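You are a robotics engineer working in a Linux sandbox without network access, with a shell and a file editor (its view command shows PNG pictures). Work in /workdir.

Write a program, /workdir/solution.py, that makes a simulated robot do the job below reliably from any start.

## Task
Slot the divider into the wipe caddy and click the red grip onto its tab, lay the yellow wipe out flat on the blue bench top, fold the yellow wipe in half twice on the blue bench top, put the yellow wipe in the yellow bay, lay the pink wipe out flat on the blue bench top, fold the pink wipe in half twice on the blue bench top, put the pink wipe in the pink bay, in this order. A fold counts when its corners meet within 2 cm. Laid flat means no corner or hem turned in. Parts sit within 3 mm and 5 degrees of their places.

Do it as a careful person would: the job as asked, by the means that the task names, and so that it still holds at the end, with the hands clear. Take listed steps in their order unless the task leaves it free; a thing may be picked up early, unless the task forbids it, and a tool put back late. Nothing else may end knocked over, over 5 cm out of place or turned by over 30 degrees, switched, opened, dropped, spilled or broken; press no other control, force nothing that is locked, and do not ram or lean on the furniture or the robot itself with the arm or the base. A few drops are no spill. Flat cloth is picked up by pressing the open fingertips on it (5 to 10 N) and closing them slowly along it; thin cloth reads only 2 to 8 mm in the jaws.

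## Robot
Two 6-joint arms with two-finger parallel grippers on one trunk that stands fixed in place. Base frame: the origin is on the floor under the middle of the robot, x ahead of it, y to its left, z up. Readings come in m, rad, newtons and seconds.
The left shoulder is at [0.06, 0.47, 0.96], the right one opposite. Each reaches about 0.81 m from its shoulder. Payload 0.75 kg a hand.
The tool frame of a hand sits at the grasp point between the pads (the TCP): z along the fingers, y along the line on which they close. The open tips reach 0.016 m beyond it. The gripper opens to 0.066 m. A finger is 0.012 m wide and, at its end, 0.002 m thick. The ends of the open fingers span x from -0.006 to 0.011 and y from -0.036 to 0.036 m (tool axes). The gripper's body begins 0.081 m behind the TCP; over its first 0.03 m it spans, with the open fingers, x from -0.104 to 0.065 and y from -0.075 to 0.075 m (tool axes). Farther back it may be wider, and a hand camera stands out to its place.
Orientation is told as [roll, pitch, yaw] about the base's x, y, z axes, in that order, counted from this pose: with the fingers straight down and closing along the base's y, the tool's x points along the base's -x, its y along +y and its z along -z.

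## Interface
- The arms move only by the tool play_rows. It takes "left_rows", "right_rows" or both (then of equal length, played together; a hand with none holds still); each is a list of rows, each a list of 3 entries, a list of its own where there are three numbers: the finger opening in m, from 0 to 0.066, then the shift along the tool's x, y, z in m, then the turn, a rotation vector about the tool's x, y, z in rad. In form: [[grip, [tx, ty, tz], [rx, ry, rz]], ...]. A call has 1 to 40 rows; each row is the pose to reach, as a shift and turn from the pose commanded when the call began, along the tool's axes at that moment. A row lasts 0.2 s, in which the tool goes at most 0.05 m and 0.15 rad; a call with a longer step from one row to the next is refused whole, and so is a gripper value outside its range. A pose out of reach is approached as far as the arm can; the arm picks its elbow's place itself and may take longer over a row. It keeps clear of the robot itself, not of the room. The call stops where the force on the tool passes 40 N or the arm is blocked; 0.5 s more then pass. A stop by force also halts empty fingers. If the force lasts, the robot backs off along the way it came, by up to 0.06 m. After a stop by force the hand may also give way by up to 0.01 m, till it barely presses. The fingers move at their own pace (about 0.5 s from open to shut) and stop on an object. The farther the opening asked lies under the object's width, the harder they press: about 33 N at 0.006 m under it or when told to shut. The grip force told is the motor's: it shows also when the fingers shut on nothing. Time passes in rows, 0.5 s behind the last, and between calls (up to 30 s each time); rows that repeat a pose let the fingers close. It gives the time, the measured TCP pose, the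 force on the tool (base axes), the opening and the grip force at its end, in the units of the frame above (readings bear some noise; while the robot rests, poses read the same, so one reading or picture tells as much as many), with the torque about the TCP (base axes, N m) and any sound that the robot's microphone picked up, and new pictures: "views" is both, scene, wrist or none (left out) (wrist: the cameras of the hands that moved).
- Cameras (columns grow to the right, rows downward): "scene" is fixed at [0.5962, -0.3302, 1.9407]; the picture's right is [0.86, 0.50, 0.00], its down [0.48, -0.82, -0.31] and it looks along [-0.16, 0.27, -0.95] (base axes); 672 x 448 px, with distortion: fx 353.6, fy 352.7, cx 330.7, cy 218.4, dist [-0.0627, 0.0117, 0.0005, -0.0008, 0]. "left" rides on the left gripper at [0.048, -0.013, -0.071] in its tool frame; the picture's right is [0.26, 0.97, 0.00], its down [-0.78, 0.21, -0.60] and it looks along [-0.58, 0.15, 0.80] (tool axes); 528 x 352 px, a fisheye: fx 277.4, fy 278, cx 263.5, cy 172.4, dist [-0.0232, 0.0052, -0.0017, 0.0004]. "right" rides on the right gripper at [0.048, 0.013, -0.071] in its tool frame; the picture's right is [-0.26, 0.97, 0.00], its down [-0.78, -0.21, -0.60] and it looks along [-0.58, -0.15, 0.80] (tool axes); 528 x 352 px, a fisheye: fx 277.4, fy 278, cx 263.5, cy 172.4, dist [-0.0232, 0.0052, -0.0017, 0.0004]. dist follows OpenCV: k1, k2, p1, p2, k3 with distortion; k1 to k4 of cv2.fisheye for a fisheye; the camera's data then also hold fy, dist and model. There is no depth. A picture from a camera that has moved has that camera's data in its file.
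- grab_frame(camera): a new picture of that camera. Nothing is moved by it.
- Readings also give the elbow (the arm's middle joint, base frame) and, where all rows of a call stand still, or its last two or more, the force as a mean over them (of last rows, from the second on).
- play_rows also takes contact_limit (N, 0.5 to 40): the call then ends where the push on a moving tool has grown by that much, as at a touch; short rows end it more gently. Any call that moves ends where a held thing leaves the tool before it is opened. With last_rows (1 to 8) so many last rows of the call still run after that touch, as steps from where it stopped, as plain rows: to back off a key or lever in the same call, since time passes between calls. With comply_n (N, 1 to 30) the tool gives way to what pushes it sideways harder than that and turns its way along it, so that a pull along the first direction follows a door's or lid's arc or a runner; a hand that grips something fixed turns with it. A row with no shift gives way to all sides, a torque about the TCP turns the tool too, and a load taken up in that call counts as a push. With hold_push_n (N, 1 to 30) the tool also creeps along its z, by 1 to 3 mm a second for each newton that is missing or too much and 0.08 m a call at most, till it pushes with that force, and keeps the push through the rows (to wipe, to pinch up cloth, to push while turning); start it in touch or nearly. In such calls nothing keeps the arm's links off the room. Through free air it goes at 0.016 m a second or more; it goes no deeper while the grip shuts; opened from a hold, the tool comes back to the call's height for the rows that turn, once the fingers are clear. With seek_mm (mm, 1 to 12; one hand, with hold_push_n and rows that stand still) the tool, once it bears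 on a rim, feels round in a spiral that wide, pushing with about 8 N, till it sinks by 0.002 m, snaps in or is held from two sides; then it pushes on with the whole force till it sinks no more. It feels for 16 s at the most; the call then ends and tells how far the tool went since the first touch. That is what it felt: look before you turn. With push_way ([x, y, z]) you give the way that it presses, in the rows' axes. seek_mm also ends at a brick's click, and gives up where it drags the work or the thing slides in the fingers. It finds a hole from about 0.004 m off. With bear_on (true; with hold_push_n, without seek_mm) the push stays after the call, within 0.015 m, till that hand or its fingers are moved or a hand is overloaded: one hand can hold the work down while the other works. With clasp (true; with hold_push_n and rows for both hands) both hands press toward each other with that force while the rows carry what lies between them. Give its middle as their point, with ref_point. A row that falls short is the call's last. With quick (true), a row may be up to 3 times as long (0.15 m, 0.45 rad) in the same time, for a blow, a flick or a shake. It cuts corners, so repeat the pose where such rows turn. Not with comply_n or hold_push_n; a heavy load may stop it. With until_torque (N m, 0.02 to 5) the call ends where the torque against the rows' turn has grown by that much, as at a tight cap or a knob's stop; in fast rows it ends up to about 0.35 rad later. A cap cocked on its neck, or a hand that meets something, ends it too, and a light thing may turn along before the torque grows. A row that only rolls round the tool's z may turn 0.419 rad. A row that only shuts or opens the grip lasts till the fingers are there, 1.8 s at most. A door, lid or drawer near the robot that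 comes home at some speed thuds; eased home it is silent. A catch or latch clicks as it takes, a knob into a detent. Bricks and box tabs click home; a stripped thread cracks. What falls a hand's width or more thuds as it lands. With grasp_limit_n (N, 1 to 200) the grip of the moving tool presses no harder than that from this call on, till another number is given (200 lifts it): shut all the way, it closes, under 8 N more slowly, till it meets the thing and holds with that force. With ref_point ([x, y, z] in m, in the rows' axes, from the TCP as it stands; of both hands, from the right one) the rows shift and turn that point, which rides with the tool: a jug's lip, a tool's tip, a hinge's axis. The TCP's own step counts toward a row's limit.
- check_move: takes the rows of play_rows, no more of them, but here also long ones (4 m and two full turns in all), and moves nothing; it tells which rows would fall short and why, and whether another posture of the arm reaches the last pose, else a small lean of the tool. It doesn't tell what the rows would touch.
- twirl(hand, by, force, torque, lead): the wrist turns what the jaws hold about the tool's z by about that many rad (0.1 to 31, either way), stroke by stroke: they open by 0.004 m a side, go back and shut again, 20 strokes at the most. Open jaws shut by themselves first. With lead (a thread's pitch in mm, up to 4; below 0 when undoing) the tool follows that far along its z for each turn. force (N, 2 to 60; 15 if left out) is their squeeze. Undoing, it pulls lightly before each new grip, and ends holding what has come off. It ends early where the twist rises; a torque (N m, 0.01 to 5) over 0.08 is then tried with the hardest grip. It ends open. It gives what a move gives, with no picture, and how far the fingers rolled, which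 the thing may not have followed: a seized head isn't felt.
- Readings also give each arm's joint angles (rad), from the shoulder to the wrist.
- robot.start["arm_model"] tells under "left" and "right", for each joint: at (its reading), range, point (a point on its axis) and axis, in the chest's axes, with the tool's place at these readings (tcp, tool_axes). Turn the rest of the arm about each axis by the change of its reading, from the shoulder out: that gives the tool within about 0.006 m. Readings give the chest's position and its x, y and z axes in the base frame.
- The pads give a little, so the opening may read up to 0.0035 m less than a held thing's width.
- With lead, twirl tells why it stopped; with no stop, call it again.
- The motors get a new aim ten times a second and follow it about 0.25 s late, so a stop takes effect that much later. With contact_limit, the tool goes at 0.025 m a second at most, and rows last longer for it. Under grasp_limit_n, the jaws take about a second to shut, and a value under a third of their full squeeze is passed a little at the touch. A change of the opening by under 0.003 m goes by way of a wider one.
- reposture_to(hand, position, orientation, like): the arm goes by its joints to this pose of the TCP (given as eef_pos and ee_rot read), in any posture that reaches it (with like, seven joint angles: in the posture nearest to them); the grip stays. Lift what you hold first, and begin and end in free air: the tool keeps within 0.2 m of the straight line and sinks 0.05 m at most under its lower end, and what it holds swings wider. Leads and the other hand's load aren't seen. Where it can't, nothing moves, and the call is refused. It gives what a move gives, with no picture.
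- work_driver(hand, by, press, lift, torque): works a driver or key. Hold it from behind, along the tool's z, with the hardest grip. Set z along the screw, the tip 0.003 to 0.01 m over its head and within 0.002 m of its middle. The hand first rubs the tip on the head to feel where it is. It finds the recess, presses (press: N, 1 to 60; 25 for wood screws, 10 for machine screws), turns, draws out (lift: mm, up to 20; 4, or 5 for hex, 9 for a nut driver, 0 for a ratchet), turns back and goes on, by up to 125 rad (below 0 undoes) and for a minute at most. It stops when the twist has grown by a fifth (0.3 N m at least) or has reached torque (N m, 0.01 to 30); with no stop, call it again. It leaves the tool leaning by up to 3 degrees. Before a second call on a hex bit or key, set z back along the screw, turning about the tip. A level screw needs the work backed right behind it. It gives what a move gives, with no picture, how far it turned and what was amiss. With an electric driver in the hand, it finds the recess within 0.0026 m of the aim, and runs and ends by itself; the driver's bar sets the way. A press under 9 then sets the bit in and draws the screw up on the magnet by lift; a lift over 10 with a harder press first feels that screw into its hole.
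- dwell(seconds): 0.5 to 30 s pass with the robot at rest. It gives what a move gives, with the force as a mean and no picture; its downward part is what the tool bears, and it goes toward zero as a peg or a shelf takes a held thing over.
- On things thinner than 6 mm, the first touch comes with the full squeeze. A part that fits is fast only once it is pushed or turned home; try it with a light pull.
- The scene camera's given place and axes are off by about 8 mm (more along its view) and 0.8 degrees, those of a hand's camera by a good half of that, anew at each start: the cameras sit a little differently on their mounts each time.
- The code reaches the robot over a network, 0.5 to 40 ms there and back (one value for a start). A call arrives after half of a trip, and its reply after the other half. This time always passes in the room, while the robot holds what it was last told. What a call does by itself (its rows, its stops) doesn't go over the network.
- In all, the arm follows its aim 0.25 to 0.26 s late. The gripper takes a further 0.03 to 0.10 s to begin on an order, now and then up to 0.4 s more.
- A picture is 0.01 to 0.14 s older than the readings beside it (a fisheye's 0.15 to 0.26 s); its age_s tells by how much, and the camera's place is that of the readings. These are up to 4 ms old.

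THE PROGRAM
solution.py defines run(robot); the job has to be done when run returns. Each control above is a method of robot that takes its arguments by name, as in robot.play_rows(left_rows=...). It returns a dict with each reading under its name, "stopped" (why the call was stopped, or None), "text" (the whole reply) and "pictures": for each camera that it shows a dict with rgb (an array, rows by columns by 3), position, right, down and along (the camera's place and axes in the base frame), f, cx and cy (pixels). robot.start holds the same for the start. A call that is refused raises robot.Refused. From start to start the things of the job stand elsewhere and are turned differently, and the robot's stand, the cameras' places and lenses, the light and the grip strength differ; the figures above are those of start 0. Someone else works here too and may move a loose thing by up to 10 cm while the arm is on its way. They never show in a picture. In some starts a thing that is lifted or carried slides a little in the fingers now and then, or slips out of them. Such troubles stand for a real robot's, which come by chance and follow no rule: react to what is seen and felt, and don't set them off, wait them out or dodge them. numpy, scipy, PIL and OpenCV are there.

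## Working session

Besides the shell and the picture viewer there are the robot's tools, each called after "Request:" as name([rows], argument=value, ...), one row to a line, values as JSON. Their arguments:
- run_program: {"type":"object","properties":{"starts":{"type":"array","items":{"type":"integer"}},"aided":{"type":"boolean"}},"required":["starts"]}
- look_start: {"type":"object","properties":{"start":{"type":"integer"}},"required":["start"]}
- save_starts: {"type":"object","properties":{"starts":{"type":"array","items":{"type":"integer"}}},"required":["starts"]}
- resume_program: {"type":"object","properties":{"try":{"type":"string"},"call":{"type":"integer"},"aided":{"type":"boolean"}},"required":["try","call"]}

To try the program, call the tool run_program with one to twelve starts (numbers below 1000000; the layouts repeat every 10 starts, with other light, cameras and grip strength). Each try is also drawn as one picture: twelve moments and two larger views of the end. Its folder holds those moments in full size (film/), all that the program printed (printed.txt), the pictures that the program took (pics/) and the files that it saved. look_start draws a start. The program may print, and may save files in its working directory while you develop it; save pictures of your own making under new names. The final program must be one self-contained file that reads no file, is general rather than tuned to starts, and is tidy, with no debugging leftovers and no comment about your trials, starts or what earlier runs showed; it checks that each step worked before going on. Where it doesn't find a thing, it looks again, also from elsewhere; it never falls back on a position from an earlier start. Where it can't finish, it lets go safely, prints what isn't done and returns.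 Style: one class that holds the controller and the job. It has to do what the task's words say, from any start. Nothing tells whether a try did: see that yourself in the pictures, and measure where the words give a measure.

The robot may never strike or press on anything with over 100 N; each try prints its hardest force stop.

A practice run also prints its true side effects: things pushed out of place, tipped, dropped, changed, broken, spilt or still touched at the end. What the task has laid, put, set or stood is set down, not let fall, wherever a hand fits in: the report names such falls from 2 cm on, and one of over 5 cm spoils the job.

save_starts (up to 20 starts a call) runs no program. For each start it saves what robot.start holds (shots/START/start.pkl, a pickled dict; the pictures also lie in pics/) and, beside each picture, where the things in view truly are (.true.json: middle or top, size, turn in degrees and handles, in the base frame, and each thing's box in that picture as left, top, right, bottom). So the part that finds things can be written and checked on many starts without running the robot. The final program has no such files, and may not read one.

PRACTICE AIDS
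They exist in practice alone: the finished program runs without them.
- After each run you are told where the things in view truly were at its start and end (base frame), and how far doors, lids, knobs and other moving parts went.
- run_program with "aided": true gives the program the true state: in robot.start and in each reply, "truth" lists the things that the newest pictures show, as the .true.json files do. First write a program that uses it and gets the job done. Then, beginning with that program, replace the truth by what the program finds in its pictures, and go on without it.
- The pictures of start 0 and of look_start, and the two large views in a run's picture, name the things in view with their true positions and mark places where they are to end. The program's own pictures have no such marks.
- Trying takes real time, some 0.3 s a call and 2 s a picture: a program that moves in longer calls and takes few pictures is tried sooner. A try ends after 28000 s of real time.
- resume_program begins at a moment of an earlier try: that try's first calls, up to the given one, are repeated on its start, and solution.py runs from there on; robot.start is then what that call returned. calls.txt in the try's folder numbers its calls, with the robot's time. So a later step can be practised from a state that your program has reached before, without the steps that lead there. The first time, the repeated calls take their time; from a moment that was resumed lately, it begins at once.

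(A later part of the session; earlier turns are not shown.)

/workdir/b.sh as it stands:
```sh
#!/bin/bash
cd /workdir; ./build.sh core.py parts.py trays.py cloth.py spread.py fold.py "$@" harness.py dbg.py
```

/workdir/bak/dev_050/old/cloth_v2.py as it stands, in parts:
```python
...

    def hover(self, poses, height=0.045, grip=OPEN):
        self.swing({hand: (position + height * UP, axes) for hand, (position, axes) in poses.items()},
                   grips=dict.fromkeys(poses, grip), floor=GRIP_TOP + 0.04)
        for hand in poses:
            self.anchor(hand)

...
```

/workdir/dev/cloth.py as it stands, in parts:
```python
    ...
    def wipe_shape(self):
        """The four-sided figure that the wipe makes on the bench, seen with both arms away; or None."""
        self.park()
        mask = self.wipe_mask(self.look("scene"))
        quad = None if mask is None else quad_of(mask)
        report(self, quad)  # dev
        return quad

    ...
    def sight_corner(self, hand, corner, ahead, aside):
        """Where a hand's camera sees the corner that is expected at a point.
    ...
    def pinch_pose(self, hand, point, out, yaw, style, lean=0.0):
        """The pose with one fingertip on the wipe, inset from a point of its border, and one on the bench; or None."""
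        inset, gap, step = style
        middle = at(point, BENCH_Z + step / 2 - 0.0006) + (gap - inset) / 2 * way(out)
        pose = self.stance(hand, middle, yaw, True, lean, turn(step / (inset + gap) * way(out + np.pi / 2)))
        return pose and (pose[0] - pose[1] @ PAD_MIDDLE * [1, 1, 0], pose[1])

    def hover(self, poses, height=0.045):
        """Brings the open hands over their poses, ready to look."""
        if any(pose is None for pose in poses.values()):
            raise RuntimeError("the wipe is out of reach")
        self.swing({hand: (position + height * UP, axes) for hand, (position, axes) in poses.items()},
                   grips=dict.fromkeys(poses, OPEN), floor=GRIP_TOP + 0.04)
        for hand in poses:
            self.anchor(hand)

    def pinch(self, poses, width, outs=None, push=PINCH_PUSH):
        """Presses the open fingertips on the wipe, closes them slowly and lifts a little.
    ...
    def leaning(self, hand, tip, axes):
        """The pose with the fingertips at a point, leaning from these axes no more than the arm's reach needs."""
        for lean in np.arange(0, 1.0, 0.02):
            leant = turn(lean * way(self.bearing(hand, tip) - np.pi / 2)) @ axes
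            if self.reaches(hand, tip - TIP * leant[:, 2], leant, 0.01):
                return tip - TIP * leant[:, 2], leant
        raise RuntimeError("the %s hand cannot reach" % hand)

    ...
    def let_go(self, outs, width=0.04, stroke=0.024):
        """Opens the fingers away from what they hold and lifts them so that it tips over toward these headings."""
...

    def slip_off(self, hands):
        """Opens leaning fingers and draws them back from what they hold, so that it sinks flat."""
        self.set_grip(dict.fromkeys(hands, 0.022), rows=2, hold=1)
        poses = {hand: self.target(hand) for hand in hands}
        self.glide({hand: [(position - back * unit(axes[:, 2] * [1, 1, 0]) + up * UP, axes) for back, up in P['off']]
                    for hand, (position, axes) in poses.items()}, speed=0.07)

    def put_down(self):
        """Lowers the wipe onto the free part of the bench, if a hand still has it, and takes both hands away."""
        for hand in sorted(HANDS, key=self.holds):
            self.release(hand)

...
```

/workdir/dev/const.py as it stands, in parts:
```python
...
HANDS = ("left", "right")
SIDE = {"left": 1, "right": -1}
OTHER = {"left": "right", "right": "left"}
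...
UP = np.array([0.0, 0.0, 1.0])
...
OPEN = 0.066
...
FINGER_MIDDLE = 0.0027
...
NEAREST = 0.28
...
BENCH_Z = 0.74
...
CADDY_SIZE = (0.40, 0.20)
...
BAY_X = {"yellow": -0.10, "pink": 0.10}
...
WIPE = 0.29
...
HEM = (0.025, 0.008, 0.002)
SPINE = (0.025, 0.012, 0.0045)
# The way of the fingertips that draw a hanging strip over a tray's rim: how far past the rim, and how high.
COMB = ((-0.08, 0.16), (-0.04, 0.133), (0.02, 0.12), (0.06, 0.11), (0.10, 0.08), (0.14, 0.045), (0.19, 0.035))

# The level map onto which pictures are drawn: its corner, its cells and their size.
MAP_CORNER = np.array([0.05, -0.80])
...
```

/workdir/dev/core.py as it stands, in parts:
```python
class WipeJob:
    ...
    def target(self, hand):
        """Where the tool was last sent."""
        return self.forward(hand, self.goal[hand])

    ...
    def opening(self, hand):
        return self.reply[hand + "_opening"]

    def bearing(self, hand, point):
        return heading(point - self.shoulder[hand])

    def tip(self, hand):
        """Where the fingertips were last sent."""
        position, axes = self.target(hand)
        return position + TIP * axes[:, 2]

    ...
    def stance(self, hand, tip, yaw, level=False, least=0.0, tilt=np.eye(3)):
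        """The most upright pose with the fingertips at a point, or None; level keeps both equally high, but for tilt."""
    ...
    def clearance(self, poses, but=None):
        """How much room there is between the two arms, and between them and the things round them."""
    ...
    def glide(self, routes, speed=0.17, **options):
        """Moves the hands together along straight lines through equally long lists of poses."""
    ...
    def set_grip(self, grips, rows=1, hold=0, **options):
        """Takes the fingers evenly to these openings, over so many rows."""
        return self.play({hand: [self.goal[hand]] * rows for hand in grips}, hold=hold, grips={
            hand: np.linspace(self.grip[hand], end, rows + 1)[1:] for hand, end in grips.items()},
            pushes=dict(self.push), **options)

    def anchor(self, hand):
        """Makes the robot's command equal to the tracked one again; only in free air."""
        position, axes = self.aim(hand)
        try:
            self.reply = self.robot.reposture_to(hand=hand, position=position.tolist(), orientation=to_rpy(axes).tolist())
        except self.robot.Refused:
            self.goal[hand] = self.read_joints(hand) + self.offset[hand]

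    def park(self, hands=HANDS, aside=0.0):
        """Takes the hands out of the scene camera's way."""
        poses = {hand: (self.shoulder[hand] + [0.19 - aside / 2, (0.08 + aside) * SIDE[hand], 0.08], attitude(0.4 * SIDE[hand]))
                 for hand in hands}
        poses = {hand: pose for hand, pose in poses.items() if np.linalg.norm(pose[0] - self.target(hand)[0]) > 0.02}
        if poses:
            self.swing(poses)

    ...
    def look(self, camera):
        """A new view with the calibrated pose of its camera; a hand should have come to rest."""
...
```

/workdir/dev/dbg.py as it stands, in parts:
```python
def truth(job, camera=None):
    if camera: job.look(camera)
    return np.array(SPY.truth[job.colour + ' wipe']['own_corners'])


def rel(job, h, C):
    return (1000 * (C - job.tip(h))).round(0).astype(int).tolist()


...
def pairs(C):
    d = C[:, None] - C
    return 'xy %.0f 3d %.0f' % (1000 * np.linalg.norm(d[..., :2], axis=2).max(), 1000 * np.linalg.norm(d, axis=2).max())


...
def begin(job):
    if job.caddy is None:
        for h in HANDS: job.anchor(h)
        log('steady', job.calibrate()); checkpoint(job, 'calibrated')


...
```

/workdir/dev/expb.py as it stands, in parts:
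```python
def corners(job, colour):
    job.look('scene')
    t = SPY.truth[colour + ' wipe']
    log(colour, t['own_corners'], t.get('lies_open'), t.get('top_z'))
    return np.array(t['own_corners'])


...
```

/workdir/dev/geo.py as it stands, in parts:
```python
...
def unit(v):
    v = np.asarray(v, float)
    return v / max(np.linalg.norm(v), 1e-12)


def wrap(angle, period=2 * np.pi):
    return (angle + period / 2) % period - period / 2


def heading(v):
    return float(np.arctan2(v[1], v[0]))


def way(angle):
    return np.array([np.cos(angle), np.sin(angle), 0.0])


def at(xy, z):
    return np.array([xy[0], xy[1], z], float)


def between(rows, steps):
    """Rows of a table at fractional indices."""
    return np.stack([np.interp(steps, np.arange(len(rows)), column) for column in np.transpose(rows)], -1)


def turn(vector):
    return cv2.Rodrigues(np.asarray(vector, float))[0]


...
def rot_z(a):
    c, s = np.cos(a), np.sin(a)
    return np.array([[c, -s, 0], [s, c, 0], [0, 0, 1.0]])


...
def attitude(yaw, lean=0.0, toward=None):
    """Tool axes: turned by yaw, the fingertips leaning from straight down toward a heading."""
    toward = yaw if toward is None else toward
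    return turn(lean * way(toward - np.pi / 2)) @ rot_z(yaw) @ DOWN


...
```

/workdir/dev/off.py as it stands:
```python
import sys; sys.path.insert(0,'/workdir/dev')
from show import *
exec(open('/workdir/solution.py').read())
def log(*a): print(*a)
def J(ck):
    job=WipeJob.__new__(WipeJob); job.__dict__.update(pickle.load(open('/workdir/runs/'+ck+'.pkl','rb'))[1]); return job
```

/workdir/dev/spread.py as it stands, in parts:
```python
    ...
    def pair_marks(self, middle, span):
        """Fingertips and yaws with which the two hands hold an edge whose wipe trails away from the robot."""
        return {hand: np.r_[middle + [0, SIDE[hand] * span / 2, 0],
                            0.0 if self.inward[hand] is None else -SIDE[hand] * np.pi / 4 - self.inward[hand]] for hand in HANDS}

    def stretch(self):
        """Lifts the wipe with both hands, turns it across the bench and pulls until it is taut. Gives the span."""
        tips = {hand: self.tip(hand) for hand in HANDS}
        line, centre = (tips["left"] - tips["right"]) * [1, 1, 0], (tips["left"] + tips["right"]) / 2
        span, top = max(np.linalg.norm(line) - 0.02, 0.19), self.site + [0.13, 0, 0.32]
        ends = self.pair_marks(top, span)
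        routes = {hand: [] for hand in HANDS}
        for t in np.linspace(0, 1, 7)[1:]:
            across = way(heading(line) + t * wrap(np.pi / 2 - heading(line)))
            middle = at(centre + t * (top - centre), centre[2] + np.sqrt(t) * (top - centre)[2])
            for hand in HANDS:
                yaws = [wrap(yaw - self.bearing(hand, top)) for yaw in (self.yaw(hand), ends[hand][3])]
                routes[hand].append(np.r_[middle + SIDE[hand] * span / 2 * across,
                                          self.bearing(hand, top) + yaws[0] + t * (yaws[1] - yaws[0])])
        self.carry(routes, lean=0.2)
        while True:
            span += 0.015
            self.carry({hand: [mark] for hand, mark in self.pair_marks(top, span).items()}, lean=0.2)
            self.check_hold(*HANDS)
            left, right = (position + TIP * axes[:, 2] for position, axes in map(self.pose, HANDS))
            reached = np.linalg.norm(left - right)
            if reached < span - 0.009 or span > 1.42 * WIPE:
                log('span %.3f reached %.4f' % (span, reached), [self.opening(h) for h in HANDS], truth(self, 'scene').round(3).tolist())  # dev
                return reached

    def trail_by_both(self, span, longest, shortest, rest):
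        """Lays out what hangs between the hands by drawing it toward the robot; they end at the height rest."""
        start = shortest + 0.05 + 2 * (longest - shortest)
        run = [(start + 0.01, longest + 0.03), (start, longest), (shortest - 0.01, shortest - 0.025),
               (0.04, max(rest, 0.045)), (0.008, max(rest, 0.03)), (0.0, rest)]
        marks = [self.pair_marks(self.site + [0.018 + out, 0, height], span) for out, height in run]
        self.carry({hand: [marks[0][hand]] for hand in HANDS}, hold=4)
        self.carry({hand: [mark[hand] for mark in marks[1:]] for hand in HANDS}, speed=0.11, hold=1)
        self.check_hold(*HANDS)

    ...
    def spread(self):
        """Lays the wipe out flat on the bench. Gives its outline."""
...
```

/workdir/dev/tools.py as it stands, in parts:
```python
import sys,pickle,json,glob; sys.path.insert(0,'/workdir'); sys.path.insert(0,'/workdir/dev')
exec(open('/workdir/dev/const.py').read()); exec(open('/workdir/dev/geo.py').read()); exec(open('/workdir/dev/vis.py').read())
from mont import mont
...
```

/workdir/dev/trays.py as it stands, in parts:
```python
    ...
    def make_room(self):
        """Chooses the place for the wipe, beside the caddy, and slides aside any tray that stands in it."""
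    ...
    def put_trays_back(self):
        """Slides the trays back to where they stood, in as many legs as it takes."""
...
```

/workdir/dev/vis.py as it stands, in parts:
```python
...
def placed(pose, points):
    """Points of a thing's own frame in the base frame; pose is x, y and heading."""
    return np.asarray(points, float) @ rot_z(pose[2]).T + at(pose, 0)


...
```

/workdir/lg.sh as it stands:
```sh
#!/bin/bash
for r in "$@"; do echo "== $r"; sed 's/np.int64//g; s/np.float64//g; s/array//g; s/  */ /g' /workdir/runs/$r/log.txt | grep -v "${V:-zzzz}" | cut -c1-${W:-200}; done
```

```bash
cd /workdir; mkdir -p bak/dev_083; cp dev/*.py bak/dev_083/; cat > dev/fold.py <<'EOF'

    # ------------------------------------------------------------ folding and stowing a wipe

    def fold_over(self, quad):
        """Lays the near edge of the flat wipe on the far one, a hand beside each corner."""
        near, aside = {"right": 0, "left": 3}, 0.03
        across = unit(quad.corners[3] - quad.corners[0])
        back = heading(across) + np.pi / 2

        def pinch_at(hand, corner):
            return self.pinch_pose(hand, corner - SIDE[hand] * aside * across, back, back - SIDE[hand] * np.pi / 2, HEM, 0.1)

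        self.hover({hand: pinch_at(hand, quad.corners[near[hand]]) for hand in HANDS})
        poses = {hand: pinch_at(hand, self.sight_corner(hand, quad.corners[near[hand]], way(back), SIDE[hand] * across))
                 for hand in HANDS}
        self.pinch(poses, HEM[0] + HEM[1], dict.fromkeys(HANDS, back))
        axes = {hand: poses[hand][1] for hand in HANDS}
        retreat = min(self.tip(hand)[0] for hand in HANDS) - NEAREST
        tops = {hand: at(self.tip(hand), BENCH_Z + 0.13) + retreat * way(back) for hand in HANDS}
        self.lead({hand: [tops[hand]] for hand in HANDS}, axes, hold=2)
        goals = {hand: tops[hand] - 0.205 * way(back) + SIDE[hand] * aside * across for hand in HANDS}
        for marks in FIRST_FOLD:
            goals = {hand: self.sight_corner(hand, goals[hand], -way(back), SIDE[hand] * across) for hand in HANDS}
            along = unit(goals["left"] - goals["right"])
            ahead = np.cross(along, UP)
            self.lead({hand: [at(goals[hand], BENCH_Z + z) - SIDE[hand] * (aside - 0.0015) * along - short * ahead
                              for short, z in marks] for hand in HANDS},
                      {hand: rot_z(heading(along) - heading(across)) @ axes[hand] for hand in HANDS}, speed=0.08, hold=2)
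        log('laid', [rel(self, h, truth(self, h))  for h in HANDS], [(1000 * (self.pose(h)[0] - self.target(h)[0])).round() for h in HANDS])  # dev
        self.let_go(dict.fromkeys(HANDS, heading(ahead)))
        for hand in HANDS: self.anchor(hand); self.look(hand)  # dev

    def slide(self, routes, width):
        """Sets the fingertips down on the folded wipe and slides it over the bench, through lists of poses."""
        self.hover({hand: route[0] for hand, route in routes.items()}, grip=width)
        for part, push in ((slice(1), 2.0), (slice(1), SLIDE_PUSH), (slice(1, None), SLIDE_PUSH)):
            if self.glide({hand: route[part] for hand, route in routes.items()}, speed=0.07, pushes=dict.fromkeys(routes, push), hold=1):
                raise RuntimeError("the move was stopped")
        log('slid', {h: (1000 * (self.pose(h)[0] - routes[h][-1][0])).round(1) for h in routes})  # dev
        self.rise(*routes)

    def turn_strip(self, strip):
        """Turns the wipe that is folded once so that it runs away from the robot, its hems toward the caddy."""
        centre = at(strip.corners.mean(0), BENCH_Z + 0.002)
        length = heading(strip.corners[2:].mean(0) - strip.corners[:2].mean(0))
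        goal = np.array([self.site[0] + 0.01 + WIPE / 2, np.clip(0, self.wall + 0.14, self.wall + 0.18), centre[2]])
        routes = {hand: [] for hand in HANDS}
        for t, hand in product(np.linspace(0, 1, 9), HANDS):
            angle = (1 - t) * length
            middle = between([centre, [goal[0], self.wall + 0.18, goal[2]], goal], np.interp(t, [0, 0.4, 0.6, 1], [0, 1, 1, 2]))
            routes[hand].append(self.stance(hand, middle + SIDE[hand] * 0.1 * way(angle), angle - SIDE[hand] * np.pi / 2, least=0.2))
        log('room', [self.clearance({h: routes[h][k] for h in HANDS}).round(3) for k in range(9)])  # dev
        self.slide(routes, 0.0)

    def squeeze_pose(self, hand, corner, out):
        """The pose with a fingertip on the bench on either side of a corner that points toward out; or None."""
        pose = self.stance(hand, at(corner, BENCH_Z) - SQUEEZE_DEPTH * way(out), out + np.pi, True)
        return pose and (pose[0] - FINGER_MIDDLE * pose[1][:, 0], pose[1])

    def fold_again(self, strip):
        """Lays the near end of the strip on the far one.

        The left hand pinches it beside the first fold. The right one squeezes the two loose corners from
        their sides, which alone catches the lower one too. They stay curled back until they are let go."""
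        near = {"right": 0, "left": 3}
        across = unit(strip.corners[3] - strip.corners[0])
        ahead = np.cross(across, UP)
        back, out = heading(-ahead), heading(-ahead - across)

        def pinch_at(hand, corner):
            if hand == "right":
                return self.squeeze_pose(hand, corner, out)
            return self.pinch_pose(hand, corner - 0.02 * across, back, back - np.pi / 2, SPINE, 0.45)

        self.hover({hand: pinch_at(hand, strip.corners[near[hand]]) for hand in HANDS}, 0.035)
        poses = {hand: pinch_at(hand, self.sight_corner(hand, strip.corners[near[hand]], -ahead, SIDE[hand] * across))
                 for hand in HANDS}
        log('room', self.clearance(poses))  # dev
        self.pinch({"right": poses["right"]}, SQUEEZE_WIDTH, push=SQUEEZE_PUSH)
        self.pinch({"left": poses["left"]}, SPINE[0] + SPINE[1], {"left": back})
        log('held', rel(self, 'right', truth(self, 'right')))  # dev
        starts = {hand: at(self.tip(hand), BENCH_Z) + (self.tip("right") - self.tip(hand)) @ ahead * ahead for hand in HANDS}
        length = 0.215
        for short, lead, z, share in SECOND_FOLD:
            self.lead({hand: [starts[hand] + (length - short + lead * (hand == "left")) * ahead + z * UP] for hand in HANDS},
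                      {"left": poses["left"][1], "right": attitude(out + np.pi - share * np.pi / 2)}, speed=0.08, hold=2)
            log('at', self.opening('right'), rel(self, 'right', truth(self, 'right')), 'room %.3f' % self.clearance({h: self.target(h) for h in HANDS}))  # dev
            if short == length:
                length = (self.sight_corner("left", starts["left"] + length * ahead, ahead, across) - starts["left"]) @ ahead
        self.set_grip(dict.fromkeys(HANDS, 0.03), rows=3, hold=2)
        self.rise(*HANDS, by=0.02 * ahead)
        for hand in HANDS: self.anchor(hand); self.look(hand)  # dev

    def stow_plan(self):
        """Where the pack is to lie before it is drawn into its bay, and the heading in which its fold is to face."""
        for skew in np.arange(0, 0.65, 0.1):
            out = self.caddy[2] - np.pi / 2 + skew
            fold = placed(self.caddy, [BAY_X[self.colour] - 0.1 * skew, CADDY_SIZE[1] / 2 + 0.05 + 0.05 * skew, BENCH_Z])
            pose = self.pinch_pose("right", fold, out, out + np.pi / 2, SPINE)
            if pose is not None and pose[1][2, 2] < -0.85:
                break
        return fold - WIPE / 4 * way(out), out

    def turn_pack(self, pack):
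        """Slides the wipe that is folded twice up to its bay, the second fold first."""
        centre, out = at(pack.corners.mean(0), BENCH_Z + 0.006), heading(pack.corners[0] - pack.corners[1])
        goal, facing = self.stow_plan()
        spin, shares = wrap(facing - out), np.linspace(0, 1, 9)
        spots = between([centre, at([goal[0], max(goal[1], self.wall + 0.125)], centre[2]), at(goal, centre[2])],
                        np.interp(shares, [0, 0.8, 1], [0, 1, 2]))
        for hand in HANDS[::-1]:
            for lead in (0.0, 0.3, -0.3):
                yaws = self.bearing(hand, goal) + (shares - 0.5) * spin + lead
                route = [self.stance(hand, spot, yaw, True) for spot, yaw in zip(spots, yaws)]
                if all(pose is not None for pose in route):
                    return self.slide({hand: route}, OPEN)
        raise RuntimeError("the wipe is out of reach")

    def stow(self, pack):
        """Pinches the pack by its fold, draws it over the caddy's rim and lays it in its bay."""
        out = heading(pack.corners[1] - pack.corners[0]) - np.pi / 2
        route = [placed(self.caddy, [BAY_X[self.colour], y, BENCH_Z + z]) for y, z in OVER_RIM]
        pose = self.pinch_pose("right", pack.corners[:2].mean(0), out, out + np.pi / 2, SPINE)
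        self.hover({"right": pose})
        self.pinch({"right": pose}, SPINE[0] + SPINE[1], {"right": out})
        self.lead({"right": [at(self.tip("right"), BENCH_Z + 0.05)]}, {"right": pose[1]}, speed=0.08)
        self.lead({"right": route}, {"right": attitude(self.caddy[2])}, speed=0.08, hold=1)
        log('in bay', pairs(truth(self, 'right')))  # dev
        self.let_go({"right": self.caddy[2] - np.pi / 2}, 0.02, 0.004)
        self.anchor('right'); self.look('right')  # dev
EOF
python3 - <<'EOF'
import re
p='/workdir/dev/const.py'; s=open(p).read()
a=s.index("# The way of the fingertips that draw a hanging"); b=s.index("# The level map")
s=s[:a]+'''SQUEEZE_DEPTH, SQUEEZE_WIDTH, SQUEEZE_PUSH = 0.014, 0.046, 5.0
SLIDE_PUSH = 4.0
# The fingertips' way in the first fold, in two legs: how far short of the far edge, and how high.
FIRST_FOLD = (((0.135, 0.10), (0.085, 0.068)), ((0.044, 0.04), (0.012, 0.02)))
# In the second: how far the right hand is short, how far the left leads, how high, and the share of the right's turn.
SECOND_FOLD = ((0.215, 0.0, 0.125, 0.4), (0.145, 0.013, 0.10, 0.7), (0.098, 0.026, 0.06, 0.9), (0.07, 0.038, 0.025, 1.0))
# Into a bay: the caddy's own y, and how high.
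OVER_RIM = ((0.115, 0.07), (0.05, 0.07), (0.0, 0.06), (-0.04, 0.04), (-0.06, 0.015))

'''+s[b:]
open(p,'w').write(s)
p='/workdir/dev/cloth.py'; s=open(p).read()
s=s.replace('''    def hover(self, poses, height=0.045):
        """Brings the open hands over their poses, ready to look."""''','''    def hover(self, poses, height=0.045, grip=OPEN):
        """Brings the hands over their poses, ready to look."""''').replace("grips=dict.fromkeys(poses, OPEN), floor","grips=dict.fromkeys(poses, grip), floor")
a=s.index("    def slip_off"); b=s.index("    def put_down")
s=s[:a]+'''    def rise(self, *hands, by=0.0):
        self.glide({hand: [self.leaning(hand, self.tip(hand) + by + 0.07 * UP, self.target(hand)[1])] for hand in hands}, speed=0.1)

'''+s[b:]
open(p,'w').write(s)
p='/workdir/dev/spread.py'; s=open(p).read()
s=s.replace("span += 0.015","span += 0.01").replace("reached < span - 0.009","reached < span - 0.007")
s=s.replace('''        start = shortest + 0.05 + 2 * (longest - shortest)
''','''        start = shortest + 0.05 + 2 * (longest - shortest)
        while any(self.stance(hand, mark[:3], mark[3]) is None
                  for hand, mark in self.pair_marks(self.site + [0.035 + start, 0, longest + 0.03], span).items()):
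            start -= 0.01
''')
open(p,'w').write(s)
EOF
cat > cmd.txt <<'EOF'
begin(job); job.make_room()
for job.colour in ('yellow', 'pink'):
    q = job.spread()
    for step in (job.fold_over, job.turn_strip, job.fold_again, job.turn_pack, job.stow):
        log('STEP', step.__name__); step(q); q = job.wipe_shape()
job.put_trays_back()
EOF
./b.sh expt.py; cat > /tmp/r.py <<'EOF'
exec(open('/workdir/dev/off.py').read())
j=J('066_start1/ck_133')
j.slide=lambda routes,w: print('   slide',{h:[None if p is None else round(float(np.arccos(-p[1][2,2])),2) for p in r] for h,r in routes.items()}, min(j.clearance({h:routes[h][k] for h in routes}) for k in range(9)).round(3))
j.trays={}
for name,(bx,by) in dict(L0=(0.51,0.05),L2=(0.56,0.10),L4=(0.46,0),L5=(0.56,0.05),L8=(0.56,0.15)).items():
    j.caddy=np.array([bx-0.055,by-0.3,0]); j.wall=by-0.2; j.site=np.array([max(bx-0.27,0.28),j.wall+0.185,BENCH_Z]); print(name)
    j.turn_strip(SimpleNamespace(corners=np.array([[x,j.site[1]+y,BENCH_Z] for x,y in ((.42,-.145),(.565,-.145),(.565,.145),(.42,.145))])))
    y0=np.clip(0,j.wall+.14,j.wall+.18)
    print('   squeeze',j.squeeze_pose('right',np.array([j.site[0]+0.01,y0-0.0725,0]),-0.75*np.pi)[1][2,2].round(2))
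    for j.colour in ('yellow','pink'):
        print('  ',j.stow_plan())
        j.turn_pack(SimpleNamespace(corners=np.array([[x,y0-0.01+y,BENCH_Z] for x,y in ((.375,-.073),(.52,-.073),(.52,.073),(.375,.073))])))
EOF
python3 /tmp/r.py | grep -v room
```

```text
L0
   slide {'left': [0.2, 0.2, 0.2, 0.2, 0.2, 0.2, 0.2, 0.3, 0.42], 'right': [0.2, 0.2, 0.2, 0.2, 0.2, 0.2, 0.2, 0.2, 0.2]} 0.028
   squeeze -1.0
   (array([ 0.355 , -0.0275,  0.74  ]), np.float64(-1.5707963267948966))
   slide {'right': [0.1, 0.04, 0.0, 0.0, 0.0, 0.0, 0.0, 0.0, 0.0]} 0.071
   (array([ 0.555 , -0.0275,  0.74  ]), np.float64(-1.5707963267948966))
   slide {'right': [0.26, 0.24, 0.24, 0.26, 0.28, 0.32, 0.38, 0.42, 0.46]} 0.025
L2
   slide {'left': [0.2, 0.2, 0.2, 0.2, 0.2, 0.2, 0.2, 0.2, 0.3], 'right': [0.2, 0.2, 0.2, 0.2, 0.2, 0.2, 0.2, 0.2, 0.2]} 0.028
   squeeze -1.0
   (array([0.405 , 0.0225, 0.74  ]), np.float64(-1.5707963267948966))
   slide {'right': [0.32, 0.24, 0.2, 0.16, 0.14, 0.12, 0.1, 0.1, 0.12]} 0.059
   (array([0.5706, 0.0311, 0.74  ]), np.float64(-1.3707963267948966))
   slide {'left': [0.02, 0.1, 0.16, 0.22, 0.28, 0.34, 0.42, 0.5, 0.6]} 0.071
L4
   slide {'left': [0.2, 0.2, 0.2, 0.2, 0.2, 0.22, 0.32, 0.42, 0.5], 'right': [0.2, 0.2, 0.2, 0.2, 0.2, 0.2, 0.2, 0.2, 0.2]} 0.029
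   squeeze -1.0
   (array([ 0.305 , -0.0775,  0.74  ]), np.float64(-1.5707963267948966))
   slide {'right': [0.02, 0.0, 0.0, 0.0, 0.0, 0.0, 0.0, 0.0, 0.0]} 0.066
   (array([ 0.505 , -0.0775,  0.74  ]), np.float64(-1.5707963267948966))
   slide {'right': [0.02, 0.02, 0.02, 0.02, 0.04, 0.04, 0.06, 0.06, 0.06]} 0.064
L5
   slide {'left': [0.2, 0.2, 0.2, 0.2, 0.2, 0.2, 0.22, 0.34, 0.46], 'right': [0.2, 0.2, 0.2, 0.2, 0.2, 0.2, 0.2, 0.2, 0.2]} 0.028
   squeeze -1.0
   (array([ 0.405 , -0.0275,  0.74  ]), np.float64(-1.5707963267948966))
   slide {'right': [0.1, 0.06, 0.02, 0.0, 0.0, 0.0, 0.0, 0.0, 0.0]} 0.071
   (array([ 0.605 , -0.0275,  0.74  ]), np.float64(-1.5707963267948966))Traceback (most recent call last):
  File "/tmp/r.py", line 12, in <module>
    j.turn_pack(SimpleNamespace(corners=np.array([[x,y0-0.01+y,BENCH_Z] for x,y in ((.375,-.073),(.52,-.073),(.52,.073),(.375,.073))])))
    ~~~~~~~~~~~^^^^^^^^^^^^^^^^^^^^^^^^^^^^^^^^^^^^^^^^^^^^^^^^^^^^^^^^^^^^^^^^^^^^^^^^^^^^^^^^^^^^^^^^^^^^^^^^^^^^^^^^^^^^^^^^^^^^^^^^^
  File "<string>", line 1717, in turn_pack
RuntimeError: the wipe is out of reach
```

```bash
cd /workdir; python3 - <<'EOF'
p='/workdir/dev/fold.py'; s=open(p).read()
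a=s.index("    def turn_pack"); b=s.index("    def stow(self")
s=s[:a]+'''    def slide_pack(self, start, goal, spin):
        """Slides and turns the pack with the open fingers of the hand that reaches it best."""
        options, shares = [], np.linspace(0, 1, 9)
        for hand, lead in product(HANDS, (0.0, 0.3, -0.3)):
            yaws = self.bearing(hand, goal) + (shares - 0.5) * spin + lead
            route = [self.stance(hand, at(spot, BENCH_Z + 0.006), yaw, True) for spot, yaw in zip(between([start, goal], shares), yaws)]
            if all(pose is not None and self.clearance({hand: pose}) > 0.01 for pose in route):
                options.append((max(axes[2, 2] for _, axes in route), hand, route))
        if not options:
            raise RuntimeError("the wipe is out of reach")
        _, hand, route = min(options, key=lambda option: option[0])
        self.park([OTHER[hand]])
        self.slide({hand: route}, OPEN)

    def turn_pack(self, pack):
        """Slides the wipe that is folded twice up to its bay, the second fold first."""
        centre, out = at(pack.corners.mean(0), BENCH_Z), heading(pack.corners[0] - pack.corners[1])
        goal, facing = self.stow_plan()
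        turned = at([min(goal[0], centre[0]), max(goal[1], self.wall + 0.125)], BENCH_Z)
        self.slide_pack(centre, turned, wrap(facing - out))
        if np.linalg.norm(goal - turned) > 0.01:
            self.slide_pack(turned, goal, 0.0)

'''+s[b:]
open(p,'w').write(s)
EOF
./b.sh expt.py; sed -i 's/^j.trays={}/j.trays={}; j.park=lambda *a:None/' /tmp/r.py; python3 /tmp/r.py | grep -v room | tail -n 16
```

```text
L5
   slide {'left': [0.2, 0.2, 0.2, 0.2, 0.2, 0.2, 0.22, 0.34, 0.46], 'right': [0.2, 0.2, 0.2, 0.2, 0.2, 0.2, 0.2, 0.2, 0.2]} 0.028
   squeeze -1.0
   (array([ 0.405 , -0.0275,  0.74  ]), np.float64(-1.5707963267948966))
   slide {'right': [0.1, 0.06, 0.04, 0.02, 0.0, 0.0, 0.0, 0.0, 0.0]} 0.073
   (array([ 0.605 , -0.0275,  0.74  ]), np.float64(-1.5707963267948966))
   slide {'right': [0.1, 0.08, 0.06, 0.06, 0.06, 0.06, 0.06, 0.06, 0.06]} 0.068
   slide {'right': [0.02, 0.1, 0.16, 0.22, 0.28, 0.36, 0.44, 0.52, 0.64]} 0.033
L8
   slide {'left': [0.2, 0.2, 0.2, 0.2, 0.2, 0.2, 0.2, 0.2, 0.2], 'right': [0.4, 0.28, 0.2, 0.2, 0.2, 0.2, 0.2, 0.2, 0.2]} 0.013
   squeeze -1.0
   (array([0.405 , 0.0725, 0.74  ]), np.float64(-1.5707963267948966))
   slide {'left': [0.0, 0.0, 0.0, 0.0, 0.0, 0.0, 0.0, 0.0, 0.0]} 0.066
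   (array([0.5041, 0.0898, 0.74  ]), np.float64(-0.9707963267948965))
   slide {'left': [0.0, 0.0, 0.0, 0.0, 0.0, 0.0, 0.0, 0.0, 0.0]} 0.067
   slide {'left': [0.0, 0.0, 0.0, 0.0, 0.0, 0.0, 0.0, 0.0, 0.0]} 0.09
```

```bash
cd /workdir; sed -i 's/pose\[1\]\[2, 2\] < -0.85/pose[1][2, 2] < -0.74/' dev/fold.py; cat > cmd.txt <<'EOF'
begin(job); job.make_room()
for job.colour in ('yellow', 'pink'):
    q = job.spread()
    for step in (job.fold_over, job.turn_strip, job.fold_again, job.turn_pack, job.stow):
        log('STEP', step.__name__); step(q); q = job.wipe_shape()
job.put_trays_back()
EOF
./b.sh
```

```text
(no output)
```

Request:
run_program(starts=[1,2,5,8], aided=true)

```text
start 1: the program ran to its end; ended at 484 s after 238 calls; force stops 0; side effects: wp pink tub was pushed out of place; picture: runs/084_start1/film.png
truly, at the start (base frame, m): divider middle [0.543, -0.45, 0.779], turned 6.0 degrees; red grip middle [0.417, -0.503, 0.751], turned -1.0 degrees; yellow wipe middle [0.339, 0.402, 0.763], its own corners [[0.313, 0.513, 0.745], [0.333, 0.418, 0.745], [0.443, 0.306, 0.77], [0.256, 0.418, 0.745]], 28% lying open; blue bench top top [0.51, 0.05, 0.74], turned -90.0 degrees; yellow bay top [0.355, -0.25, 0.744], turned -90.0 degrees; pink wipe middle [0.567, 0.41, 0.758], its own corners [[0.59, 0.487, 0.741], [0.525, 0.414, 0.741], [0.534, 0.272, 0.744], [0.682, 0.458, 0.741]], 32% lying open; pink bay top [0.555, -0.25, 0.744], turned -90.0 degrees; wipe caddy middle [0.455, -0.25, 0.76], turned -90.0 degrees; white wash tray middle [0.343, 0.409, 0.752], turned -81.0 degrees; black wash tray middle [0.498, 0.059, 0.752], turned -142.0 degrees
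truly, at the end (base frame, m): divider middle [0.543, -0.45, 0.779], turned 6.0 degrees; red grip middle [0.417, -0.503, 0.751], turned -1.0 degrees; yellow wipe middle [0.381, 0.0, 0.76], its own corners [[0.38, 0.043, 0.741], [0.344, -0.054, 0.741], [0.385, 0.02, 0.787], [0.358, -0.047, 0.746]], 18% lying open; blue bench top top [0.51, 0.05, 0.74], turned -90.0 degrees; yellow bay top [0.355, -0.25, 0.744], turned -90.0 degrees; pink wipe middle [0.567, 0.41, 0.758], its own corners [[0.59, 0.487, 0.741], [0.525, 0.414, 0.741], [0.534, 0.272, 0.744], [0.682, 0.458, 0.741]], 32% lying open; pink bay top [0.555, -0.25, 0.744], turned -90.0 degrees; white wash tray middle [0.343, 0.409, 0.752], turned -81.0 degrees; divider rest middle [0.543, -0.45, 0.752], turned 6.0 degrees

start 2: the program ran to its end; ended at 298 s after 121 calls; force stops 0; side effects: wp pink tub was pushed out of place; picture: runs/084_start2/film.png
truly, at the start (base frame, m): divider middle [0.445, -0.375, 0.779], turned -23.0 degrees; red grip middle [0.424, -0.472, 0.751], turned 1.0 degrees; yellow wipe middle [0.394, 0.458, 0.766], its own corners [[0.377, 0.579, 0.747], [0.38, 0.465, 0.745], [0.498, 0.38, 0.771], [0.34, 0.498, 0.751]], 19% lying open; blue bench top top [0.56, 0.1, 0.74], turned -90.0 degrees; yellow bay top [0.405, -0.2, 0.744], turned -90.0 degrees; pink wipe middle [0.617, 0.46, 0.758], its own corners [[0.64, 0.537, 0.741], [0.575, 0.464, 0.741], [0.584, 0.322, 0.744], [0.732, 0.508, 0.741]], 32% lying open; pink bay top [0.605, -0.2, 0.744], turned -90.0 degrees; white wash tray middle [0.399, 0.481, 0.752], turned -102.0 degrees; black wash tray middle [0.465, 0.099, 0.752], turned -10.0 degrees; wipe caddy middle [0.505, -0.2, 0.76],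 turned -90.0 degrees
truly, at the end (base frame, m): divider middle [0.445, -0.375, 0.779], turned -23.0 degrees; red grip middle [0.424, -0.472, 0.751], turned 1.0 degrees; yellow wipe middle [0.38, 0.136, 0.76], its own corners [[0.391, 0.087, 0.741], [0.395, 0.094, 0.744], [0.39, 0.144, 0.754], [0.352, 0.194, 0.741]], 19% lying open; blue bench top top [0.56, 0.1, 0.74], turned -90.0 degrees; yellow bay top [0.405, -0.2, 0.744], turned -90.0 degrees; pink wipe middle [0.617, 0.46, 0.758], its own corners [[0.64, 0.537, 0.741], [0.575, 0.464, 0.741], [0.584, 0.322, 0.744], [0.732, 0.508, 0.741]], 32% lying open; pink bay top [0.605, -0.2, 0.744], turned -90.0 degrees; white wash tray middle [0.399, 0.481, 0.752], turned -102.0 degrees; divider rest middle [0.445, -0.375, 0.752], turned -23.0 degrees

start 5: the program ran to its end; ended at 325 s after 125 calls; force stops 0; side effects: none; picture: runs/084_start5/film.png
truly, at the start (base frame, m): divider middle [0.63, -0.44, 0.779], turned 34.0 degrees; red grip middle [0.361, -0.435, 0.751], turned 133.0 degrees; yellow wipe middle [0.391, 0.406, 0.762], its own corners [[0.371, 0.518, 0.746], [0.389, 0.42, 0.745], [0.492, 0.326, 0.758], [0.316, 0.428, 0.752]], 20% lying open; blue bench top top [0.56, 0.05, 0.74], turned -90.0 degrees; yellow bay top [0.405, -0.25, 0.744], turned -90.0 degrees; pink wipe middle [0.609, 0.416, 0.765], its own corners [[0.639, 0.484, 0.742], [0.581, 0.417, 0.741], [0.596, 0.285, 0.742], [0.723, 0.435, 0.743]], 25% lying open; pink bay top [0.605, -0.25, 0.744], turned -90.0 degrees; white wash tray middle [0.404, 0.373, 0.752], turned -93.0 degrees; black wash tray middle [0.715, 0.304, 0.752], turned -81.0 degrees
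truly, at the end (base frame, m): divider middle [0.63, -0.44, 0.779], turned 34.0 degrees; red grip middle [0.361, -0.435, 0.751], turned 133.0 degrees; yellow wipe middle [0.384, 0.084, 0.762], its own corners [[0.449, 0.053, 0.743], [0.364, 0.083, 0.772], [0.394, 0.036, 0.749], [0.394, 0.115, 0.741]], 17% lying open; blue bench top top [0.56, 0.05, 0.74], turned -90.0 degrees; yellow bay top [0.405, -0.25, 0.744], turned -90.0 degrees; pink wipe middle [0.609, 0.416, 0.765], its own corners [[0.639, 0.484, 0.742], [0.581, 0.417, 0.741], [0.596, 0.285, 0.742], [0.723, 0.435, 0.743]], 25% lying open; pink bay top [0.605, -0.25, 0.744], turned -90.0 degrees; white wash tray middle [0.404, 0.373, 0.752], turned -93.0 degrees

start 8: the program ran to its end; ended at 382 s after 155 calls; force stops 0; side effects: none; picture: runs/084_start8/film.png
truly, at the start (base frame, m): divider middle [0.674, -0.324, 0.779], turned -20.0 degrees; red grip middle [0.362, -0.406, 0.751], turned -18.0 degrees; yellow wipe middle [0.387, 0.505, 0.762], its own corners [[0.373, 0.626, 0.745], [0.381, 0.518, 0.745], [0.481, 0.39, 0.743], [0.325, 0.536, 0.745]], 27% lying open; blue bench top top [0.56, 0.15, 0.74], turned -90.0 degrees; yellow bay top [0.405, -0.15, 0.744], turned -90.0 degrees; pink wipe middle [0.625, 0.506, 0.765], its own corners [[0.65, 0.594, 0.741], [0.575, 0.525, 0.746], [0.552, 0.425, 0.745], [0.667, 0.499, 0.745]], 24% lying open; pink bay top [0.605, -0.15, 0.744], turned -90.0 degrees; white wash tray middle [0.4, 0.545, 0.752], turned -90.0 degrees; black wash tray middle [0.637, 0.432, 0.752], turned -96.0 degrees
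truly, at the end (base frame, m): divider middle [0.674, -0.324, 0.779], turned -20.0 degrees; red grip middle [0.362, -0.406, 0.751], turned -18.0 degrees; yellow wipe middle [0.357, 0.196, 0.763], its own corners [[0.382, 0.184, 0.741], [0.415, 0.137, 0.741], [0.381, 0.138, 0.741], [0.339, 0.209, 0.748]], 19% lying open; blue bench top top [0.56, 0.15, 0.74], turned -90.0 degrees; yellow bay top [0.405, -0.15, 0.744], turned -90.0 degrees; pink wipe middle [0.625, 0.506, 0.765], its own corners [[0.65, 0.594, 0.741], [0.575, 0.525, 0.746], [0.552, 0.425, 0.745], [0.667, 0.499, 0.745]], 24% lying open; pink bay top [0.605, -0.15, 0.744], turned -90.0 degrees; white wash tray middle [0.401, 0.545, 0.752], turned -90.0 degrees
```

```bash
cd /workdir; for r in $(ls runs | tail -4); do V='CHECK\|trays\|down\|pinched\|fit_caddy\|rim \|catch\|corner \|QUAD\|room \[\|span\|length\| at ' W=190 ./lg.sh $r; done
```

```text
== 084_start1
[25 57s 78r] steady True
[27 57s 81r] tray black [0.4995 0.0572 0.6632] [0.7145 0.0572 1.5683] left 0.5
[39 76s 111r] SCRATCH
[96 191s 574r] STATE yellow [[301, 164, 3], [292, -90, 24], [543, -91, 4], [486, 199, 4]] open 0.77 top 36 sides [188, 255, 252, 296] xy 352 3d 352
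[96 191s 574r] SCRATCH
[180 356s 1201r] STATE yellow [[325, -92, 18], [288, 171, 7], [507, 181, 1], [475, -61, 1]] open 0.68 top 36 sides [154, 266, 219, 244] xy 328 3d 329
[180 356s 1201r] SCRATCH
[238 484s 1686r] STATE yellow [[380, 43, 1], [344, -54, 1], [385, 20, 47], [358, -47, 6]] open 0.18 top 62 sides [93, 103, 96, 83] xy 103 3d 103
[238 484s 1686r] Traceback (most recent call last):
 File "solution.py", line 1889, in run
 exec(open('/workdir/cmd.txt').read(), {**globals(), 'job': job, 'start': start})
 ~~~~^^^^^^^^^^^^^^^^^^^^^^^^^^^^^^^^^^^^^^^^^^^^^^^^^^^^^^^^^^^^^^^^^^^^^^^^^^^^
 File "<string>", line 3, in <module>
 File "solution.py", line 1600, in spread
 raise RuntimeError("the %s wipe does not lie flat" % self.colour)
RuntimeError: the yellow wipe does not lie flat

== 084_start2
[25 57s 77r] steady True
[27 57s 80r] tray black [ 0.4709 0.0998 -0.1745] [ 0.7309 0.1198 -1.5719] left 0.5
[39 83s 120r] SCRATCH
[77 183s 559r] STATE yellow [[422, 7, 1], [412, -12, 21], [426, 69, 1], [397, 85, 1]] open 0.22 top 50 sides [82, 29, 85, 33] xy 98 3d 100
[77 183s 559r] SCRATCH
[99 238s 775r] STATE yellow [[436, 97, 1], [422, 46, 1], [416, 146, 15], [294, 177, 1]] open 0.2 top 71 sides [163, 53, 101, 127] xy 183 3d 183
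[99 238s 775r] SCRATCH
[121 298s 1041r] STATE yellow [[391, 87, 1], [395, 94, 4], [390, 144, 14], [352, 194, 1]] open 0.19 top 62 sides [114, 9, 51, 64] xy 114 3d 114
[121 298s 1041r] Traceback (most recent call last):
 File "solution.py", line 1889, in run
 exec(open('/workdir/cmd.txt').read(), {**globals(), 'job': job, 'start': start})
 ~~~~^^^^^^^^^^^^^^^^^^^^^^^^^^^^^^^^^^^^^^^^^^^^^^^^^^^^^^^^^^^^^^^^^^^^^^^^^^^^
 File "<string>", line 3, in <module>
 File "solution.py", line 1600, in spread
 raise RuntimeError("the %s wipe does not lie flat" % self.colour)
RuntimeError: the yellow wipe does not lie flat

== 084_start5
[25 56s 85r] steady True
[26 56s 87r] SCRATCH
[66 157s 542r] STATE yellow [[459, -20, 3], [392, -15, 48], [323, -12, 5], [319, -21, 1]] open 0.2 top 63 sides [140, 81, 81, 11] xy 140 3d 140
[66 157s 542r] SCRATCH
[92 224s 907r] TROUBLE the wipe is not in the fingers
[100 255s 1082r] STATE yellow [[458, 53, 1], [383, 74, 73], [397, 32, 1], [402, 116, 1]] open 0.16 top 73 sides [84, 106, 85, 84] xy 84 3d 106
[100 255s 1082r] SCRATCH
[125 325s 1400r] STATE yellow [[449, 53, 3], [364, 83, 32], [394, 36, 9], [394, 115, 1]] open 0.17 top 66 sides [83, 95, 60, 79] xy 90 3d 95
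[125 325s 1400r] Traceback (most recent call last):
 File "solution.py", line 1889, in run
 exec(open('/workdir/cmd.txt').read(), {**globals(), 'job': job, 'start': start})
 ~~~~^^^^^^^^^^^^^^^^^^^^^^^^^^^^^^^^^^^^^^^^^^^^^^^^^^^^^^^^^^^^^^^^^^^^^^^^^^^^
 File "<string>", line 3, in <module>
 File "solution.py", line 1600, in spread
 raise RuntimeError("the %s wipe does not lie flat" % self.colour)
RuntimeError: the yellow wipe does not lie flat

== 084_start8
[25 56s 79r] steady True
[26 56s 80r] SCRATCH
[81 177s 593r] STATE yellow [[290, 257, 1], [260, 8, 8], [540, -37, 4], [569, 255, 3]] open 0.9 top 23 sides [279, 251, 284, 293] xy 396 3d 396
[81 177s 593r] SCRATCH
[118 266s 915r] STOP stopped in row 3 (left hand): the held thing left the tool; the commanded pose is now the measured one
[118 266s 915r] TROUBLE the wipe is not in the fingers
[126 293s 997r] STATE yellow [[406, 77, 1], [376, 75, 37], [425, 50, 16], [392, 77, 1]] open 0.19 top 74 sides [14, 47, 59, 45] xy 55 3d 59
[126 293s 997r] SCRATCH
[147 350s 1221r] TROUBLE the wipe is not in the fingers
[155 382s 1334r] STATE yellow [[382, 184, 1], [415, 137, 1], [381, 138, 1], [339, 209, 8]] open 0.19 top 74 sides [50, 57, 34, 83] xy 105 3d 105
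[155 382s 1334r] Traceback (most recent call last):
 File "solution.py", line 1889, in run
 exec(open('/workdir/cmd.txt').read(), {**globals(), 'job': job, 'start': start})
 ~~~~^^^^^^^^^^^^^^^^^^^^^^^^^^^^^^^^^^^^^^^^^^^^^^^^^^^^^^^^^^^^^^^^^^^^^^^^^^^^
 File "<string>", line 3, in <module>
 File "solution.py", line 1600, in spread
 raise RuntimeError("the %s wipe does not lie flat" % self.colour)
RuntimeError: the yellow wipe does not lie flat
```

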